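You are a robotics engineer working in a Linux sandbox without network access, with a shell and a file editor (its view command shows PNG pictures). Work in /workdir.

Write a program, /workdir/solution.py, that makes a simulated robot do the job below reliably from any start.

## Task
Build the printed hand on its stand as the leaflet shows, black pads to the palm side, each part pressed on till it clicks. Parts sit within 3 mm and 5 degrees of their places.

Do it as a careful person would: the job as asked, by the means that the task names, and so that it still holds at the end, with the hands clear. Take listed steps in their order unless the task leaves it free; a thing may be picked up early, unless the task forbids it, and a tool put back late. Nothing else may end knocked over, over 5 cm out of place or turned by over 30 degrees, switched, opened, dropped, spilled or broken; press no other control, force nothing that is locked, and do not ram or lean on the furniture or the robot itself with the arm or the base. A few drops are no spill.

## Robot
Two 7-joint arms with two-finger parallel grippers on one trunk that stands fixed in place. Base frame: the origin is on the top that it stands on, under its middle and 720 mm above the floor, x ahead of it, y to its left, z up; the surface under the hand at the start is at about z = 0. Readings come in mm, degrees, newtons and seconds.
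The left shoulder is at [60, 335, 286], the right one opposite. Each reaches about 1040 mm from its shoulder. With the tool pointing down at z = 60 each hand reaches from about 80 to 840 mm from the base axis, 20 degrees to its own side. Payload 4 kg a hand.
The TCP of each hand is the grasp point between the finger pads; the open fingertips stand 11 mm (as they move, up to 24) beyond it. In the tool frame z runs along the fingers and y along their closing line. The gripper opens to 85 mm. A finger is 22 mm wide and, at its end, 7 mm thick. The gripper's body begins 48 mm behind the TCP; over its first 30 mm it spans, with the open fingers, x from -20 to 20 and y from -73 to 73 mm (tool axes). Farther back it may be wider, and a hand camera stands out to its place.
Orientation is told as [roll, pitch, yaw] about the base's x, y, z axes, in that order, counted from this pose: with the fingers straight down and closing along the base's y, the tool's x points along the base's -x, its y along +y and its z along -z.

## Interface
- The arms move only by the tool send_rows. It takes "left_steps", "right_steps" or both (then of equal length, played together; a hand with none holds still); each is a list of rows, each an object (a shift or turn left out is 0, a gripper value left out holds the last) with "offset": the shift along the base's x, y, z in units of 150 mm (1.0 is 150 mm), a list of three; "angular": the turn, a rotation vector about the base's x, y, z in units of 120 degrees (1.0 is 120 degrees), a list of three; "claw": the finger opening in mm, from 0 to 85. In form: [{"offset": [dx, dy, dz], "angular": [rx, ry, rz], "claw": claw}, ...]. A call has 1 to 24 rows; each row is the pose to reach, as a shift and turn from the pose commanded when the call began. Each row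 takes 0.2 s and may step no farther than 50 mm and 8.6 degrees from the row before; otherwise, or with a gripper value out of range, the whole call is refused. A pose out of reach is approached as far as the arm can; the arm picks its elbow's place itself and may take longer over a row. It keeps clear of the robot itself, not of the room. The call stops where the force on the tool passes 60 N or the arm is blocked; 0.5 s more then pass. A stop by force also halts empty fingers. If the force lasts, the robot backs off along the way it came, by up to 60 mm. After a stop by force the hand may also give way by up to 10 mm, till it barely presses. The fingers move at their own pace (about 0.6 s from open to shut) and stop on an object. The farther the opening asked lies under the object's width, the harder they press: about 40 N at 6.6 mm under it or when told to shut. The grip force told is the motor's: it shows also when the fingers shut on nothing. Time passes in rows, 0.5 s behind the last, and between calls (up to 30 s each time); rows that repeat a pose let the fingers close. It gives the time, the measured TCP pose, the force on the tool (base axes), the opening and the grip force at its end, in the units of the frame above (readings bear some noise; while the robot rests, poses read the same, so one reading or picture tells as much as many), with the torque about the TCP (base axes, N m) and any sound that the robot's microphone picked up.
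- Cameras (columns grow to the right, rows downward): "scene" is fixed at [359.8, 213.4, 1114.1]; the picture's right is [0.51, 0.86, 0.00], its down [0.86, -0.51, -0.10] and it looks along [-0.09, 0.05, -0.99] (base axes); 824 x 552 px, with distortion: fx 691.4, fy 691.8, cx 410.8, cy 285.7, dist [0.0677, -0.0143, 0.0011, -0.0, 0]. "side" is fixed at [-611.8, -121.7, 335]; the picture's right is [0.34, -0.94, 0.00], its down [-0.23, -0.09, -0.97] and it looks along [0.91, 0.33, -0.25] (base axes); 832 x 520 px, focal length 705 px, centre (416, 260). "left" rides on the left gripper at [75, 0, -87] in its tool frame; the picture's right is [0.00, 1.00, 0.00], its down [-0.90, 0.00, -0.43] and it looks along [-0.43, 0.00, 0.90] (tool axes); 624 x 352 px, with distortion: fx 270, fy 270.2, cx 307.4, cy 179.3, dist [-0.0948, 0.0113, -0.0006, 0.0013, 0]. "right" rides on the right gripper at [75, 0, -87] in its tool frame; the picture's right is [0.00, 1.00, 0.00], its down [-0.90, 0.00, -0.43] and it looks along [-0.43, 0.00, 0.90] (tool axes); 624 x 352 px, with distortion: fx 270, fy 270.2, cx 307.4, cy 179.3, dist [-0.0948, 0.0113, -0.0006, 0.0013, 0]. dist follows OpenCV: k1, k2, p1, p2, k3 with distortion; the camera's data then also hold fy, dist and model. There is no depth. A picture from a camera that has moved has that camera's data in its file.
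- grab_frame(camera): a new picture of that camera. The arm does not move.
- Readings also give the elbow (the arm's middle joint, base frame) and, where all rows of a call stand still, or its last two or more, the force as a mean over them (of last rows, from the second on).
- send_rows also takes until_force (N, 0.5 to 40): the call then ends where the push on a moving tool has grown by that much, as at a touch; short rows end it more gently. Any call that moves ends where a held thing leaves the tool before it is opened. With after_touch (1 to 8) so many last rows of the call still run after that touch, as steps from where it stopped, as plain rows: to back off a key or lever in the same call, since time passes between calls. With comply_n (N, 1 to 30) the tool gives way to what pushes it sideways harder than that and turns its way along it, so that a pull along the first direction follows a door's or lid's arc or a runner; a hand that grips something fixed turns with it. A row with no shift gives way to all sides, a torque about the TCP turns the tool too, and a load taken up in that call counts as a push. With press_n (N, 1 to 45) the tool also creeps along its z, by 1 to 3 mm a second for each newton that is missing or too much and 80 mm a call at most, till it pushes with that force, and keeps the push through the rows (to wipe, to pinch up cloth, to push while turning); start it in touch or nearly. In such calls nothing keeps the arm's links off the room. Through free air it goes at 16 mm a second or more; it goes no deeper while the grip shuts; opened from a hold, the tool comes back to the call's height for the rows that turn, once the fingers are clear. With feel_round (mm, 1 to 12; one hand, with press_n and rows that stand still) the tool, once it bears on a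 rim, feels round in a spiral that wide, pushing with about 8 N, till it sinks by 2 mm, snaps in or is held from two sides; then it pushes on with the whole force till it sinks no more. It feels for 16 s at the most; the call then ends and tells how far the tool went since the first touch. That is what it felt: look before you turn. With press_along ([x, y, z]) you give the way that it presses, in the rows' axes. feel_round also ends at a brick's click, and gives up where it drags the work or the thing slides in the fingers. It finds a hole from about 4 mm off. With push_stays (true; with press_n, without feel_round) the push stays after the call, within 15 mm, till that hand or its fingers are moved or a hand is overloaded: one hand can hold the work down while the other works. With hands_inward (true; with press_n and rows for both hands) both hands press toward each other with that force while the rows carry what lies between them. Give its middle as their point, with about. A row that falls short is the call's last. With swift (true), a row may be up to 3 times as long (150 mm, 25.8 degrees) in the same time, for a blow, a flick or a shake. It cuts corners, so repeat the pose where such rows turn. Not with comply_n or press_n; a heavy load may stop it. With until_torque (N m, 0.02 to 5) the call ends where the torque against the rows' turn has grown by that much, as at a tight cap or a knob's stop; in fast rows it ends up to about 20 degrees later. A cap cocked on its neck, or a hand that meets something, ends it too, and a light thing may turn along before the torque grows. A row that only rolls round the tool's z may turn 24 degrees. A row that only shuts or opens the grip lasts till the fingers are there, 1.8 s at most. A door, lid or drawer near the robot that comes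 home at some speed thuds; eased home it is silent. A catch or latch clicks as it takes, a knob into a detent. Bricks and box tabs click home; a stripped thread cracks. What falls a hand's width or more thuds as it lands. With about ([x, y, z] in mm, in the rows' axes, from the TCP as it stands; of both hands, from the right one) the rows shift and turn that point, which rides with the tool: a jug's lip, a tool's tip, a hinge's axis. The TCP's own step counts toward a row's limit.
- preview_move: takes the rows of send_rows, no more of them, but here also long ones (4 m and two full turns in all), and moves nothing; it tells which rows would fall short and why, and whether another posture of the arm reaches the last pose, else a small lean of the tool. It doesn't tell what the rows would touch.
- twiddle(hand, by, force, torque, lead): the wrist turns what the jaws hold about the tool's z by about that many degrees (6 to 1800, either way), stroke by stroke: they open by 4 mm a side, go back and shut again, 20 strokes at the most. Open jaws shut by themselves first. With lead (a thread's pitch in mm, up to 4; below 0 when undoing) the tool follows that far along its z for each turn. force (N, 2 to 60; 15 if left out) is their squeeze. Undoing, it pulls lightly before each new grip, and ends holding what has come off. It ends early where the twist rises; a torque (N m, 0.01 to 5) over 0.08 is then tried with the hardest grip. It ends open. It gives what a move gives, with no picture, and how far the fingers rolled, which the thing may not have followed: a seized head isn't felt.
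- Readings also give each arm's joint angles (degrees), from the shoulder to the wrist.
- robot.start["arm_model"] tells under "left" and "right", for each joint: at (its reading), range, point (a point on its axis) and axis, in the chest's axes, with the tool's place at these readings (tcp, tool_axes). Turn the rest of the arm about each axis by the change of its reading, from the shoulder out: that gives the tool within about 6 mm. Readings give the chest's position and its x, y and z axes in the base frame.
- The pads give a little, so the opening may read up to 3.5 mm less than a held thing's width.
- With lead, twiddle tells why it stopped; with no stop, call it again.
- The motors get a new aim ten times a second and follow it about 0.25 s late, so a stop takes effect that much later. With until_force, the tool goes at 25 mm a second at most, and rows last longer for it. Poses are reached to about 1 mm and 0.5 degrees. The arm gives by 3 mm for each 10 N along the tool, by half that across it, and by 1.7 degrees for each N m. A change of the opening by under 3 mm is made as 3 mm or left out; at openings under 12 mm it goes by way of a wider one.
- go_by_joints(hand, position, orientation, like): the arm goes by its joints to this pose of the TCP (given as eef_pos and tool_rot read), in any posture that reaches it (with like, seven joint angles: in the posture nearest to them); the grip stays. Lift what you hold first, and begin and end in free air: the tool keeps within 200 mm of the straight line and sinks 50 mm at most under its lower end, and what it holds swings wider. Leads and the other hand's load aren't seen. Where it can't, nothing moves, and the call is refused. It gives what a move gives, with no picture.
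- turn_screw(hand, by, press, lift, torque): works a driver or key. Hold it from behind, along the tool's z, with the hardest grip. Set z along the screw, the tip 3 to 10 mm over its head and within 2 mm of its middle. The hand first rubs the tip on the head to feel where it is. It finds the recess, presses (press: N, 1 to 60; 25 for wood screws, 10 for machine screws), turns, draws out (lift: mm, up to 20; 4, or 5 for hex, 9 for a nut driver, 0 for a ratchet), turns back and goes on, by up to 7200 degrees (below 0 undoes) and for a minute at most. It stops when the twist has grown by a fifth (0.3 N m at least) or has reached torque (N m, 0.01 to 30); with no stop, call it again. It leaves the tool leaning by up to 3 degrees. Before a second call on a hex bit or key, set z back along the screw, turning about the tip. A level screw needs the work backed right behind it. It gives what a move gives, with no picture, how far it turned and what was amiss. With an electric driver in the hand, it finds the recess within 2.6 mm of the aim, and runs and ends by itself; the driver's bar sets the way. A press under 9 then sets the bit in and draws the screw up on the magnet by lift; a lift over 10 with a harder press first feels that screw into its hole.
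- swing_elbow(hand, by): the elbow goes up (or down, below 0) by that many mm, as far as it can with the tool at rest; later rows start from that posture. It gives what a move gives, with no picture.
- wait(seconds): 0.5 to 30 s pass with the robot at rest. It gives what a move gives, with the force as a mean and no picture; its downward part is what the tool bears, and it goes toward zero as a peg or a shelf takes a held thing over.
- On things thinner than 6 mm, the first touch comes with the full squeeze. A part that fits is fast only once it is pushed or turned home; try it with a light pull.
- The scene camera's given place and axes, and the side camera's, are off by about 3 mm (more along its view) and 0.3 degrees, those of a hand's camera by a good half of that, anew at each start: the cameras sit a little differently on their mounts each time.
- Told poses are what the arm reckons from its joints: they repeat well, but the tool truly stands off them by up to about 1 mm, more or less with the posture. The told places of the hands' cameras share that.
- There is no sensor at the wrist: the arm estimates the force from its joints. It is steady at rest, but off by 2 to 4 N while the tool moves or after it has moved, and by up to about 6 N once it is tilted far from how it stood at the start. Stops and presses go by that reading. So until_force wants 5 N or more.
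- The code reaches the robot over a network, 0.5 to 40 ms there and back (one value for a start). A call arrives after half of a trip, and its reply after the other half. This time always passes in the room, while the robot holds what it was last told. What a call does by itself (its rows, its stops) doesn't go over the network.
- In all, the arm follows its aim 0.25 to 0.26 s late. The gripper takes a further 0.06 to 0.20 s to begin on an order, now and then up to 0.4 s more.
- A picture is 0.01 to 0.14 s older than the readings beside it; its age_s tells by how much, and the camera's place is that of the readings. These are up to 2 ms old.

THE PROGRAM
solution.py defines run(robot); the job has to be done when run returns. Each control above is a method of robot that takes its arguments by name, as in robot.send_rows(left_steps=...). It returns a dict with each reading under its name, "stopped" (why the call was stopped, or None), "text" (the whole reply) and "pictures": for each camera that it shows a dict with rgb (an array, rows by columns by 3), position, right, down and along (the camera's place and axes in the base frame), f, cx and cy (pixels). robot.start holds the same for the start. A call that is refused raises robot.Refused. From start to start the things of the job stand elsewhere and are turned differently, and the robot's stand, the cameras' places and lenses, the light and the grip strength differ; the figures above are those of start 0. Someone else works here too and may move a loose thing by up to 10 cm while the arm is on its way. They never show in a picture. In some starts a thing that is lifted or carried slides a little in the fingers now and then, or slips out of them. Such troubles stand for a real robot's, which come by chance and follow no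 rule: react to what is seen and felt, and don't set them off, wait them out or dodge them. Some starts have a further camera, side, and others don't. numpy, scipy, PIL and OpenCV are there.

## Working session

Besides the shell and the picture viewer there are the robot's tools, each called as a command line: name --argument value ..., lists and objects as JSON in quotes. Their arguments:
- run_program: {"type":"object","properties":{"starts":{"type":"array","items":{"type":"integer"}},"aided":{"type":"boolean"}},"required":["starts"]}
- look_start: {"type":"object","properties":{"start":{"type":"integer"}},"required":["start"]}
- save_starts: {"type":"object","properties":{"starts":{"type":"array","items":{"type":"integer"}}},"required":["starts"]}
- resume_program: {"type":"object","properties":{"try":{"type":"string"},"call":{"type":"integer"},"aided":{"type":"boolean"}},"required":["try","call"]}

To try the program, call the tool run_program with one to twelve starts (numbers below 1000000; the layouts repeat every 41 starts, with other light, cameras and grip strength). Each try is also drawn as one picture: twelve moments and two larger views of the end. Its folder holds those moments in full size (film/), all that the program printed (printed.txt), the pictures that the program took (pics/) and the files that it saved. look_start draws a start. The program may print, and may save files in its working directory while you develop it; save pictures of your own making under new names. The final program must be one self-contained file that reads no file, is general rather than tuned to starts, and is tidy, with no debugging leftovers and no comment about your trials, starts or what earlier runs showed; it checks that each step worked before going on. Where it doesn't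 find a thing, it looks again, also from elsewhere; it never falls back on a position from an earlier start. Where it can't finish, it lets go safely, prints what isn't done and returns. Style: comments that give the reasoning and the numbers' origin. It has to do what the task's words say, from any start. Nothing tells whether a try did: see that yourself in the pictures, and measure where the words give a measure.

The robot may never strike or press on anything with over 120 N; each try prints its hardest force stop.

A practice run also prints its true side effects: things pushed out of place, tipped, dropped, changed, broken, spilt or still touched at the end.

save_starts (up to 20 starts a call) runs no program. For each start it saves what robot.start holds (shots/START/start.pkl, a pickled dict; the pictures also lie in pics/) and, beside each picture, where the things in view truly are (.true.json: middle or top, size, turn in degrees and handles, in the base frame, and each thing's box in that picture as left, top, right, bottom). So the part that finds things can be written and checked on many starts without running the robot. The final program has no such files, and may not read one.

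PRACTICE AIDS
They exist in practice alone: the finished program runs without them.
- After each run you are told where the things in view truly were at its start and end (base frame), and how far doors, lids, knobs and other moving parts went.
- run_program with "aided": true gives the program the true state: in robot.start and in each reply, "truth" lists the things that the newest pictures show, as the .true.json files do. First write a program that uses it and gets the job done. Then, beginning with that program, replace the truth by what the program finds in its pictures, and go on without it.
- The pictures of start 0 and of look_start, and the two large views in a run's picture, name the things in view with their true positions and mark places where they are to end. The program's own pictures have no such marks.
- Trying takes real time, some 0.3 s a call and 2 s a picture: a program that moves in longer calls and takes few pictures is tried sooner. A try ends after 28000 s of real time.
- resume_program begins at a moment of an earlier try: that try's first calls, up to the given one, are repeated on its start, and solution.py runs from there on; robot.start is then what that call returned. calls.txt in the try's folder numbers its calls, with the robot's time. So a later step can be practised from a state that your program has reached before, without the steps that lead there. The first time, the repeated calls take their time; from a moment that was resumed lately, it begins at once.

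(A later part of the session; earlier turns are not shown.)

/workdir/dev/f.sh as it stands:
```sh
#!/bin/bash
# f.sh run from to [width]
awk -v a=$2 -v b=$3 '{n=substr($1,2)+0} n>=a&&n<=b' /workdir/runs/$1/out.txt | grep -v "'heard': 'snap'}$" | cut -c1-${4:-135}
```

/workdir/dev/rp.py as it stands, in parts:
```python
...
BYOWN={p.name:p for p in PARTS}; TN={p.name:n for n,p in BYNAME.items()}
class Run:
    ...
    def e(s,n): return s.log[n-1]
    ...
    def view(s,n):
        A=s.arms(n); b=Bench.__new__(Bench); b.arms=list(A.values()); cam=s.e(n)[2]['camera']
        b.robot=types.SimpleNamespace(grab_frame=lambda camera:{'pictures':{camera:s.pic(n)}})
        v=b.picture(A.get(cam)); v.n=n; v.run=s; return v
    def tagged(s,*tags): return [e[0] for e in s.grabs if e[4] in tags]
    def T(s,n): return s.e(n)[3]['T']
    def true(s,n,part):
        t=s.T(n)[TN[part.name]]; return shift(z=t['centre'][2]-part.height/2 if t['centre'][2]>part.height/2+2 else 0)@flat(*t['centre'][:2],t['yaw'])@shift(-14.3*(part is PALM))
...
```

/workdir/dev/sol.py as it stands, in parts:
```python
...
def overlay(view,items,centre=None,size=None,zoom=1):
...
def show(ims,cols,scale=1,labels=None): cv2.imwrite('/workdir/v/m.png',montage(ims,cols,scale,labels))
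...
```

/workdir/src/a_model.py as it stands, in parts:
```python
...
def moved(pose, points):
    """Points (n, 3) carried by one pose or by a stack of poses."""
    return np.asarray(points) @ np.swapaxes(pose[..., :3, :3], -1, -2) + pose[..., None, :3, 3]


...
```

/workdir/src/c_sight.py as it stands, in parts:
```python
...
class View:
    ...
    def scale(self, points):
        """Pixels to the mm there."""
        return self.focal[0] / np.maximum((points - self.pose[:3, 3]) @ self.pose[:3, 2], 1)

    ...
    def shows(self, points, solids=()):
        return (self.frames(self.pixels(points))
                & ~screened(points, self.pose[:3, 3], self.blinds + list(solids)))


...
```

View /workdir/v/m.png

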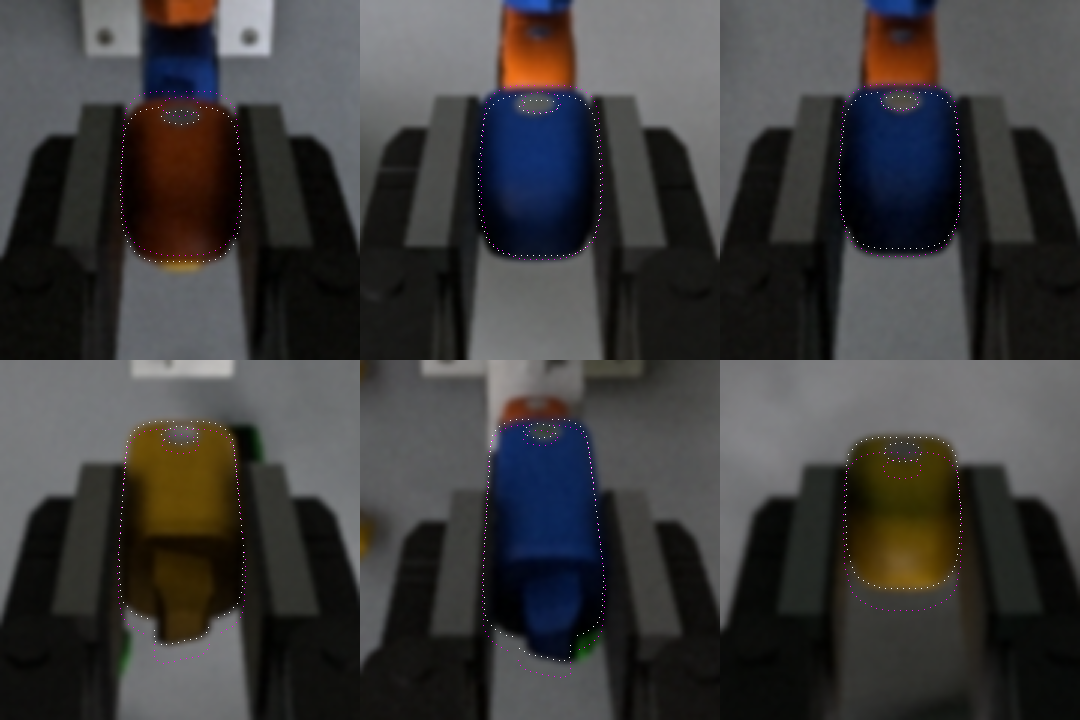

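```bash
cd /workdir && export OMP_NUM_THREADS=1 OPENBLAS_NUM_THREADS=1 && dev/f.sh 015_start0 156 200 110 | grep -v "insp\|surv"| head -12; echo; dev/f.sh 015_start12 227 245 110; cat > /tmp/t.py <<'EOF'
import sys; sys.path.insert(0,'/workdir/dev')
from rp import *
ims=[]
for nm,n in (('015_start0',159),('015_start0',228),('015_start0',310),('015_start12',227),('015_start14',310),('015_start17',301),('015_start9',353)):
    r=Run(nm); e=r.e(n); side=e[2].get('hand','right'); p=BYOWN[r.e(n-4 if n==353 else n)[5][side][4]]
    k=[m for m in r.tagged('inspect','recheck') if m>n][:2]; t=r.T(k[-1])[TN[p.name]]
    lift=max(x[0] for x in r.log[:n] if x[4]=='lift')
    print(nm,p.name,'at',e[3][side+'_eef_pos'],'dt',round(e[3]['clock']-r.e(lift)[3]['clock'],1),{a:t[a] for a in('centre','tilt','yaw')},[x[3][list(x[2])[0][:-6]+'_grip_width'] for x in r.log[n:n+40] if x[1]=='send_rows' and list(x[2].values())[0][0].get('claw')==0 and x[4]=='lift'])
    for m in k: ims.append(overlay(r.view(m),[],np.array(t['centre']),80,3))
show(ims[:12],6)
EOF
python /tmp/t.py
```

```text
[158 342] lift True long orange link right lean0 skew0 open36.0 cost15 w18.4
[159 347]   reply go_by_joints {'stopped': 'stopped (right hand): the held thing left the tool', 'heard': 'thu
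[159 347] SETBACK stopped (right hand): the held thing left the tool; the commanded pose is now the measured o
[164 353] search None 280 o5?235,84 sure 10+4
[169 361] recheck err[ 1.5 -1.1  0. ] yaw0 tilt0/0 0.17
[171 364] recheck err[ 1.8 -1.1  0. ] yaw-0 tilt0/0 0.09
[173 367] lift True long orange link right lean0 skew0 open36.0 cost7 w18.4
[176 372] measure_hold err[ 2.1 -0.8 -0.3] yaw-1 tilt0/1 0.32/1 change [-0.  -0.5  0. ] w18.4
[179 377] touch True at [ 0.8 -0.1  0.8] F[1.5, -0.7, -1.2]
[180 380] press None at [ 0.3 -0.4 -0.5] F[-3.2, -8.8, 26.7]
[182 382] press_on long orange link err[ 1.3  0.2 -0. ] yaw-1 tilt0/0
[187 390] recheck err[-0.3  1.  -0.5] yaw1 tilt0/0 0.18

[227 510]   reply go_by_joints {'stopped': 'stopped (left hand): the held thing left the tool', 'heard': 'thud
[227 510] SETBACK stopped (left hand): the held thing left the tool; the commanded pose is now the measured on
[232 518] search None 313 o6?410,-75 sure 6+8
[234 524] inspect True left o6?412,-79 sure 6+8
[237 534] inspect True left  sure 7+8
[237 534] survey short orange link  sure 7+8
[241 545] recheck err[ 0.3 -1.5 -0.8] yaw4 tilt90/92 0.55
[243 548] recheck err[ 0.  -1.5 -0.1] yaw4 tilt90/92 0.48
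015_start0 long orange link at [237.3, 90.2, 152.3] dt 5.1 {'centre': [236.0, 86.0, 24.0], 'tilt': 0, 'yaw': -60.0} [18.4, 18.4]
015_start0 long blue link at [228.7, 246.0, 109.0] dt 2.0 {'centre': [228.0, 249.0, 26.0], 'tilt': 0, 'yaw': 97.0} [18.4, 18.4]
015_start0 short blue link at [302.9, 121.6, 146.2] dt 4.0 {'centre': [208.0, 19.0, 9.0], 'tilt': 91, 'yaw': -153.0} [18.8, 18.4]
015_start12 short orange link at [264.8, -37.6, 222.4] dt 3.6 {'centre': [395.0, -88.0, 11.0], 'tilt': 92, 'yaw': -52.0} [22.4]
015_start14 short green link at [187.2, 114.4, 449.1] dt 4.4 {'centre': [86.0, 19.0, 11.0], 'tilt': 91, 'yaw': -41.0} []
015_start17 short blue link at [124.9, 151.5, 131.7] dt 1.9 {'centre': [125.0, 152.0, 19.0], 'tilt': 0, 'yaw': -95.0} [18.3, 18.8]
015_start9 orange fingertip at [277.5, 188.9, 239.8] dt 50.2 {'centre': [223.0, 462.0, 9.0], 'tilt': 90, 'yaw': 167.0} [18.8]
```

View /workdir/v/m.png

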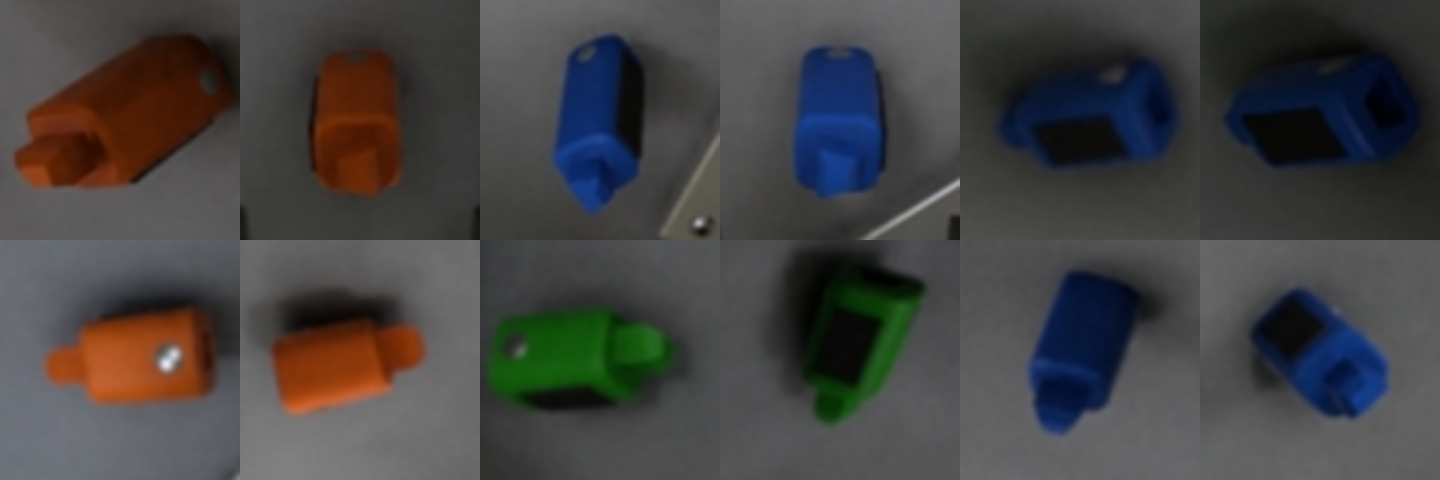

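```bash
cd /workdir && export OMP_NUM_THREADS=1 OPENBLAS_NUM_THREADS=1
dev/f.sh 015_start26 60 100 120 | grep -v "^.*\]     \|insp" | head -12; grep -n "long blue" runs/015_start26/out.txt | head -2; dev/f.sh 015_start33 440 520 110 | grep -v "insp\|surv\|search" | head -9; cat > /tmp/t.py <<'EOF'
import sys; sys.path.insert(0,'/workdir/dev')
from rp import *
ims=[]; r=Run('015_start26'); p=BYOWN['long blue link']; P=r.true(r.grabs[-1][0],p); last=-99
for n in r.file:
    v=r.view(n) if r.e(n)[2]['camera']!='scene' and n>last+(8 if n<100 else 40) else None
    if v and v.shows(moved(P,[p.middle]))[0] and v.scale(P[:3,3])>1.1 and len(ims)<8: ims.append(overlay(v,[(p.pieces,P,(255,255,255))],moved(P,[p.middle])[0],140,2)); last=n; print(n,end=' ')
r=Run('015_start33'); p=BYOWN['blue fingertip']
for n in [int(l.split()[0][1:]) for l in open(r.dir+'/out.txt') if 'SETBACK the blue' in l][:2]:
    n=max(k for k in r.file if k<=n); P=r.true(n,p); ims.append(overlay(r.view(n),[(p.pieces,P,(255,255,255))],moved(P,[p.middle])[0],140,2))
show(ims,5)
EOF
python /tmp/t.py
```

```text
[72 232] search None 251 b6?12,-249 b?169,77 y6?217,327 r4?-57,-123 y7?-96,16 sure 10+0
[87 268] search None 239 b?169,77 sure 14+0
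[89 271] search None 237 b?169,77 sure 14+0
[93 282] search None 232 b?169,77 sure 14+0
[95 285] search None 230 b?169,77 sure 14+0
[95 285] survey palm b?169,77 sure 14+0
206:[362 886] SETBACK the long blue link isn't to be found
269:[452 1164] SETBACK the long blue link isn't to be found
[441 929] touch True at [-0.2  0.   7.6] F[0.4, 0.9, 0.3]
[442 932] press FEEL at [-0.9  0.2  0.3] F[0.3, 1.0, 1.0]
[444 934] press_on green fingertip err[-0.1 -1.6 -0.6] yaw0 tilt0/0
[449 947] recheck err[1.  1.8 0. ] yaw1 tilt0/0 0.33
[452 952] SETBACK the blue fingertip isn't where it was
[463 975] recheck err[ 0.9  1.9 -0. ] yaw-1 tilt0/0 0.39
[466 980] SETBACK the blue fingertip isn't where it was
[479 1007] recheck err[1.  1.9 0. ] yaw-2 tilt0/0 0.40
[482 1012] SETBACK the blue fingertip isn't where it was
15 27 42 82 168 368 629 856 
```

View /workdir/v/m.png

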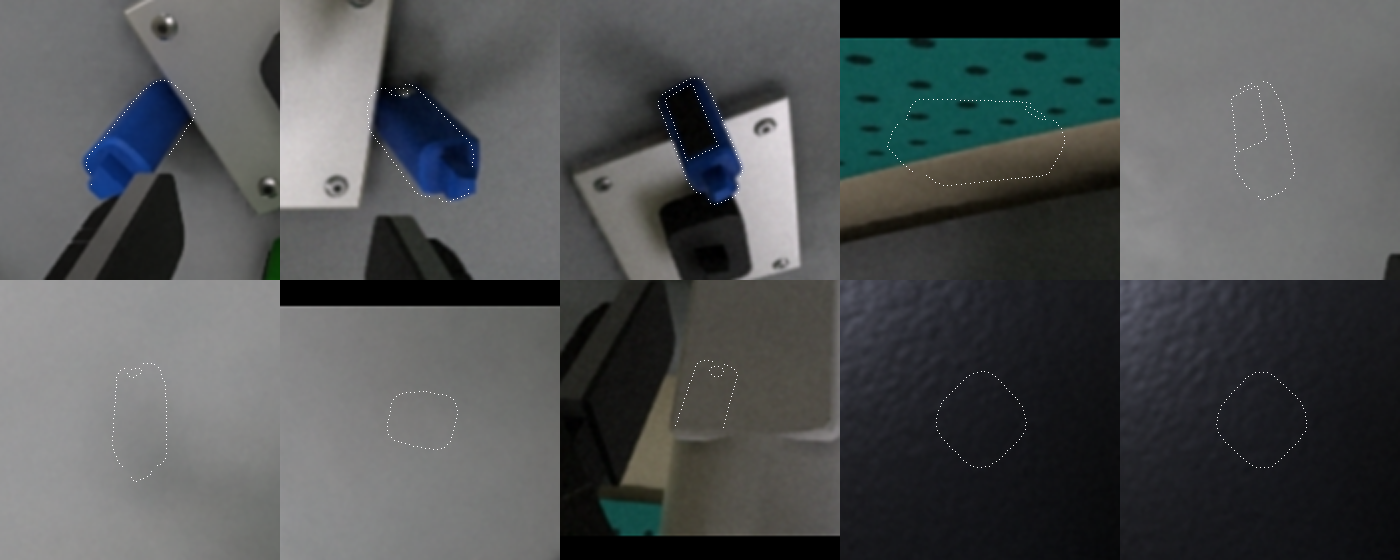

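```bash
cd /workdir && wc -l src/*.py && cat src/a_model.py src/a_parts.py
```

```text
  199 src/a_model.py
  133 src/a_parts.py
  198 src/b_arm.py
  355 src/c_sight.py
  181 src/d_bench.py
  262 src/e_plan.py
  330 src/f_job.py
 1658 total
"""Builds the printed hand on its stand, in the leaflet's order.

The fixed camera finds the stand, the leaflet and most parts. The hand cameras
are calibrated on the stand and then tell the parts apart and find their pads.
Each part is gripped across its pad, measured in the fingers and pressed on
till it clicks. A part that can't be gripped that way where it is (too near the
robot, hemmed in, fallen over) is first stood on a free spot of the table.

Lengths are in mm, angles in degrees, forces in N; poses are 4 x 4 matrices.
"""
import copy
import itertools
from collections import namedtuple
from operator import attrgetter

import cv2
import numpy as np
from scipy.ndimage import map_coordinates
from scipy.sparse.csgraph import dijkstra
from scipy.spatial.transform import Rotation


class Setback(Exception):
    """A step didn't work; it is worth looking afresh and trying again."""


# ---------------------------------------------------------------------- poses

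def shift(x=0.0, y=0.0, z=0.0):
    pose = np.eye(4)
    pose[:3, 3] = x, y, z
    return pose


def spin(vector):
    pose = np.eye(4)
    pose[:3, :3] = cv2.Rodrigues(np.radians(np.asarray(vector, float)))[0]
    return pose


def spin_of(pose):
    return Rotation.from_matrix(pose[..., :3, :3]).as_rotvec(degrees=True)


def flat(x=0.0, y=0.0, yaw=0.0):
    return shift(x, y) @ spin([0, 0, yaw])


def yaw_of(pose):
    return np.degrees(np.arctan2(pose[..., 1, 0], pose[..., 0, 0]))


def wrap(angle):
    return (angle + 180) % 360 - 180


def moved(pose, points):
    """Points (n, 3) carried by one pose or by a stack of poses."""
    return np.asarray(points) @ np.swapaxes(pose[..., :3, :3], -1, -2) + pose[..., None, :3, 3]


def between(start, goal, share):
    pose = spin(share * spin_of(goal @ inverse(start))) @ start
    pose[:3, 3] = start[:3, 3] + share * (goal[:3, 3] - start[:3, 3])
    return pose


def camera_pose(picture):
    pose = np.eye(4)
    pose[:3] = np.transpose([picture[key] for key in ("right", "down", "along", "position")])
    return pose


def length(vectors):
    return np.linalg.norm(vectors, axis=-1)


def unit(vectors):
    return vectors / np.maximum(length(vectors), 1e-9)[..., None]


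inverse = np.linalg.inv
BY_COST = attrgetter("cost")
DOWN = np.diag([-1.0, 1.0, -1.0, 1.0])      # the tool at roll = pitch = yaw = 0


# ------------------------------------------------------------------ obstacles

Solid = namedtuple("Solid", "pose half skin")     # a box, grown all round by its skin


def box(pose, low, high, skin=0.0):
    low, high = np.array(low, float), np.array(high, float)
    return Solid(pose @ shift(*(low + high) / 2), (high - low) / 2, skin)


def rod(start, end, radius):
    along = np.array(end, float) - start
    pose = shift(*start)
    pose[:3, :3] = Rotation.align_vectors([unit(along)], [[0, 0, 1]])[0].as_matrix()
    return box(pose, (0, 0, 0), (0, 0, length(along)), radius)


def corners(xs, ys, zs):
    return np.array(list(itertools.product(xs, ys, zs)), float)


def distance(points, solids):
    """How far each point is from the nearest solid; below zero inside one."""
    points = np.asarray(points, np.float32)
    columns = np.ascontiguousarray(points.reshape(-1, 3).T)
    nearest = np.full(columns.shape[1], 1e4, np.float32)
    for pose, half, skin in solids:
        pose = pose.astype(np.float32)
        out = np.abs(pose[:3, :3].T @ (columns - pose[:3, 3:])) - half.astype(np.float32)[:, None]
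        gap = np.sqrt((np.maximum(out, 0) ** 2).sum(0)) + np.minimum(out.max(0), 0)
        nearest = np.minimum(nearest, gap - np.float32(skin))
    return nearest.reshape(points.shape[:-1])


def screened(points, eye, solids):
    """Which of the points have a solid between them and the eye."""
    if not solids:
        return np.zeros(len(points), bool)
    backs = inverse(np.array([solid.pose for solid in solids]))
    half = np.array([solid.half + solid.skin for solid in solids])[:, None]
    start = moved(backs, [eye])
    way = moved(backs, points) - start + 1e-9
    near, far = (-half - start) / way, (half - start) / way
    enter, leave = np.minimum(near, far).max(2), np.maximum(near, far).min(2)
    return ((enter < leave) & (enter < 1) & (enter > 0)).any(0)


def trunk_solids(skin):
    """The mast between the arms: foot, cross plate, leaning tube and head (measured)."""
    base = np.eye(4)
    return [rod((0, 0, 0), (0, 0, 45), 50 + skin),
            box(base, (-115, -28, 85), (74, 28, 110), skin),
            box(base, (-115, -36, 85), (-45, 36, 122), skin),
            rod((0, 0, 110), (-170, 0, 760), 20 + skin),
            box(base, (-205, -55, 760), (-125, 55, 850), skin)]


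# The stand is screwed to the bench, so the furniture is told in its frame: x to
# the thumb's side, y away from the PALM SIDE label. All measured in pictures.
TABLE_LOW, TABLE_HIGH = np.array([-650, -330]), np.array([650, 470])
SEAT_HEIGHT = 26.0                  # top of the stand's black block
# The leaflet's sloping board, told from the middle of the ground that it stands on.
BOARD = shift(0, -19, 135) @ spin([60, 0, 0])
BOARD_HALF = np.array([210, 151, 0])


def wall_solids(stand):
    """Pegboard wall, the spools hanging on it and the side wall, with 35 mm to spare."""
    return [box(stand, (-2000, 478, -100), (2000, 900, 2000), 35),
            box(stand, (-700, 390, 490), (560, 900, 900), 20),
            box(stand, (1010, -2000, -100), (1500, 2000, 2000), 35)]


def stand_solids(stand, skin):
    return [box(stand, (-65, -45, 0), (65, 45, 8), skin),
            box(stand, (-30, -18, 0), (30, 18, SEAT_HEIGHT), skin),
            box(stand, (-11, -7, 0), (11, 7, 41), skin)]


def leaflet_solids(leaflet, skin):
    """The board, and three steps that fill the room of its prop."""
    return ([box(leaflet @ BOARD, -BOARD_HALF - (0, 0, 5), BOARD_HALF, skin)]
            + [box(leaflet, (-210, y, 0), (210, 97, z), skin)
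               for y, z in ((-70, 40), (-30, 110), (20, 195))])


def finger_reach(opening):
    """The fingers swing on 57 mm links, so their tips draw back as they open."""
    return min(24.0, np.sqrt(57.2 ** 2 - (opening / 2 - 4.9) ** 2) - 32)


def finger_solids(tool, opening):
    """The fingers and their links, as they stand in their own camera's way."""
    y, tip = opening / 2, finger_reach(opening)
    solids = []
    for side in (tool, tool @ spin([0, 0, 180])):
        solids += [box(side, (-12, y - 1, tip - 50), (12, y + 14, tip + 1)),
                   box(side @ shift(0, y, tip - 36) @ spin([30, 0, 0]), (-20, -3, -60), (20, 30, 0)),
                   box(side, (-20, 10, -70), (20, 60, tip - 50))]
    return solids


def gripper_balls(opening):
    """Balls (x, y, z, radius) in the tool frame that fill out the hand, as measured."""
    y, tip = opening / 2, finger_reach(opening)
    finger = [(x, y + 3.5, tip - 3.5, 3.8) for x in (-7.5, 0, 7.5)]
    finger += [(x, y + 6.5, tip - z, 6.5) for x in (-4.5, 4.5) for z in (12, 22, 32)]
    finger += [(x, y + 8, tip - 45, 8) for x in (-11, 11)]
    finger += [(0, y + 20, tip - 51, 14), (0, 42 + y / 2, tip - 68, 15), (0, 60, tip - 90, 16),
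               (0, 8 + y / 2, -48, 19), (0, 20, -72, 22), (63, 28, -152, 23)]
    middle = [(0, 0, -z, 40) for z in range(112, 290, 32)]
    middle += [(82, 0, -97, 23), (55, 0, -110, 13), (63, 0, -152, 23), (-43, 0, -100, 23)]
    return np.array(finger + [(x, -y, z, r) for x, y, z, r in finger] + middle, float)
# ---------------------------------------------------------------------- parts
# A part's frame lies in the mouth of its socket: z up, x to the thumb's side,
# the black pad towards -y. Sizes were measured in close pictures.

PEG = 10.0          # height of the small pegs
HALF = 9.5          # half the width of a link or fingertip
PAD_MIDDLE = 13.0   # the grip's middle, beyond the TCP: 11 mm short of the fingers' ends

# A convex piece of a thing's picture. Its rim is brighter inside (sign 1) or darker (-1), and
# doesn't show within the pieces in `hidden`. A flat one only shows from the side it is `facing`.
Piece = namedtuple("Piece", "corners sign hidden facing", defaults=((), None))
Grip = namedtuple("Grip", "tool lean skew direct")  # `tool` is told in the part's frame


def rounded(half_x, half_y, radius, z):
    """A level rectangle with rounded corners."""
    return np.vstack([corners(np.array([-1, 1]) * (half_x - radius * (1 - np.cos(angle))),
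                              np.array([-1, 1]) * (half_y - radius * (1 - np.sin(angle))), [z])
                      for angle in np.linspace(0, np.pi / 2, 5)])


def grip_at(x, z, yaw, lean):
    return shift(x, 0, z) @ spin([0, 0, yaw]) @ spin([0, lean, 0]) @ DOWN @ shift(z=-PAD_MIDDLE)


# The plate's sides can shine like its top, so its near edges are left out.
LABEL = Piece(corners((-20, 20), [-17.5], (11, 22)), 1, facing=(0, -1, 0.2))
STAND = [Piece(corners((-65, 65), (-45, 45), [6]), 1, [Piece(corners((-63, 63), (-43, 43), [0]), 1)]),
         Piece(np.vstack([rounded(28, 17, 8, 6), rounded(28, 17, 8, SEAT_HEIGHT)]), -1, [LABEL])]


class Part:
    """A link or a fingertip."""
    width = 2 * HALF    # between the fingers
    socket = PEG        # how far it sinks onto its peg
    hover = 65          # carried this far over its seat, it clears the tallest link
    play = (0.4, 0.3, 2, 0.3, 0.5, 0.5)     # in the jaws, along and about its own axes

    def __init__(self, name, colour, step, seat, height, pegged):
        self.name, self.colour, self.step = name, colour, step
        self.seat = seat                # where it belongs, in the stand's frame
        self.height, self.pegged = height, pegged
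        self.top = height - PEG if pegged else height
        self.middle = np.array([0, 0, self.top / 2 + 3 * pegged])
        self.pieces = self.outline()
        self.grips = self.ways_to_grip()

    def outline(self):
        """Its coloured body and peg, then the pad and the two steel pins that have no colour."""
        circle = 3.2 * np.exp(1j * np.radians(range(0, 360, 45)))
        marks = [Piece(corners((-5.6, 5.6), (-9.3, -10), (4, self.top - (4 if self.pegged else 8.5))),
                       -1, facing=(0, -1, 0))]
        marks += [Piece(np.c_[np.full(8, side * HALF), circle.real, 5 + circle.imag], -1,
                        facing=(side, 0, 0)) for side in (1, -1)]
        foot = rounded(HALF, HALF, 5.5, 0)
        if not self.pegged:
            dome = [rounded(*np.cos(a) * np.array([9.1, 9.1, 5.5]), self.top - 10 * (1 - np.sin(a)))
                    for a in np.radians([0, 25, 50, 75])]
            return [Piece(np.vstack([foot] + dome), 1, marks)] + marks
        body = Piece(np.vstack([foot, rounded(9, 9, 5.5, self.top - 1.3),
                                rounded(7.7, 7.7, 4.5, self.top)]), 1)
        key = np.array([(-5.2, 3.7), (5.2, 3.7), (3.2, -3.7), (-3.2, -3.7)])
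        peg = Piece(np.vstack([np.c_[key * size, np.full(4, self.top + z)]
                               for size, z in ((1, 0), (1, PEG - 2.5), (0.68, PEG))]), 1)
        return [body._replace(hidden=[peg] + marks), peg._replace(hidden=[body])] + marks

    def ways_to_grip(self):
        """Only an upright grip across the pad is direct: it fits between the built fingers."""
        z = max(14, (self.top - 9) * self.pegged)       # the fingers end above its foot
        return [Grip(grip_at(0, z, yaw, lean), lean, min(yaw % 90, -yaw % 90), lean == 0 and yaw % 180 == 0)
                for yaw in range(0, 360, 15) for lean in (0, 15, -15, 30, -30, 45, -45, 58, -58)]

    def solids(self, pose, skin):
        solids = [box(pose, (-4.5, -4.5, 3), (4.5, 4.5, self.top - 4), 5 + skin)]
        return solids + [box(pose, (-5.2, -3.7, self.top), (5.2, 3.7, self.height), skin)] * self.pegged

    def balls(self):
        return np.array([(0, 0, z, 11) for z in np.linspace(8, self.height - 10, 3)])


class Palm(Part):
    """The palm: a slab on a narrow wrist, with a ledge for the thumb."""
    TOP, LEDGE = 84.0, 40.0
    width, socket, hover = 26, 15, 42
    play = (1.5, 0.4, 2, 0.4, 2, 1)

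    def __init__(self):
        super().__init__("palm", "white", 2, shift(z=SEAT_HEIGHT), self.TOP + PEG, True)

    def outline(self):
        """Its upward faces are brighter than what is round them; its upper pad is black."""
        body = Piece(corners((-47, 48), (-14, 14), (self.LEDGE - 1, self.TOP)), 1)
        return [Piece(corners((-47, 47), (-13, 13), [self.TOP]), 1),
                Piece(corners((47, 75), (-13, 13), [self.LEDGE]), 1, [body]),
                Piece(corners((-38, 38), [-13.5], (60, 77)), -1, facing=(0, -1, 0))]

    def ways_to_grip(self):
        """Pressing on wants a grip over the socket; the others only serve to fetch it."""
        ways = [(0, 0), (0, 15), (0, -15), (25, 0), (-25, 0)]
        ways += [(33 * side, lean * side) for side in (1, -1) for lean in (20, 40, 60)]
        return [Grip(grip_at(x, self.TOP - 13, yaw, lean if yaw == 0 else -lean), lean, 0, x == 0)
                for x, lean in ways for yaw in (0, 180)]

    def solids(self, pose, skin):
        return [box(pose, (-47, -13, 0), (47, 13, self.TOP), skin),
                box(pose, (47, -13, 20), (75, 13, self.LEDGE), skin),
                box(pose, (-41, -4, self.TOP), (41, 4, self.height), skin),
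                box(pose, (58, -4, self.LEDGE), (69, 4, self.LEDGE + PEG), skin)]

    def balls(self):
        return np.array([(x, 0, z, 18) for z, xs in ((14, (-14, 14)), (42, (-32, 0, 32)),
                                                     (36, [60]), (72, (-34, 0, 34))) for x in xs])


def parts_of_the_hand():
    """All parts by the leaflet's steps (its step 1 is the stand), the lower ones of a step first."""
    parts = [Palm()]
    ledge = SEAT_HEIGHT + Palm.LEDGE
    parts.append(Part("thumb link", "red", 3, shift(63.7, 0, ledge), 44, True))
    parts.append(Part("thumb tip", "red", 4, shift(63.7, 0, ledge + parts[-1].top), 29, False))
    # Per finger: its peg along the palm; the heights of long link, short link and tip.
    for colour, x, heights in (("orange", 35.25, (48, 35, 25)), ("blue", 11.75, (52, 38, 26)),
                               ("green", -11.75, (49, 36, 25)), ("yellow", -35.25, (41, 31, 23))):
        z = SEAT_HEIGHT + Palm.TOP
        names = f"long {colour} link", f"short {colour} link", f"{colour} fingertip"
        for step, name, height in zip((5, 6, 7), names, heights):
            parts.append(Part(name, colour, step, shift(x, 0, z), height, step < 7))
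            z += parts[-1].top
    return sorted(parts, key=lambda part: (part.step, part.seat[2, 3] + part.height))


PARTS = parts_of_the_hand()
PALM = PARTS[0]
```

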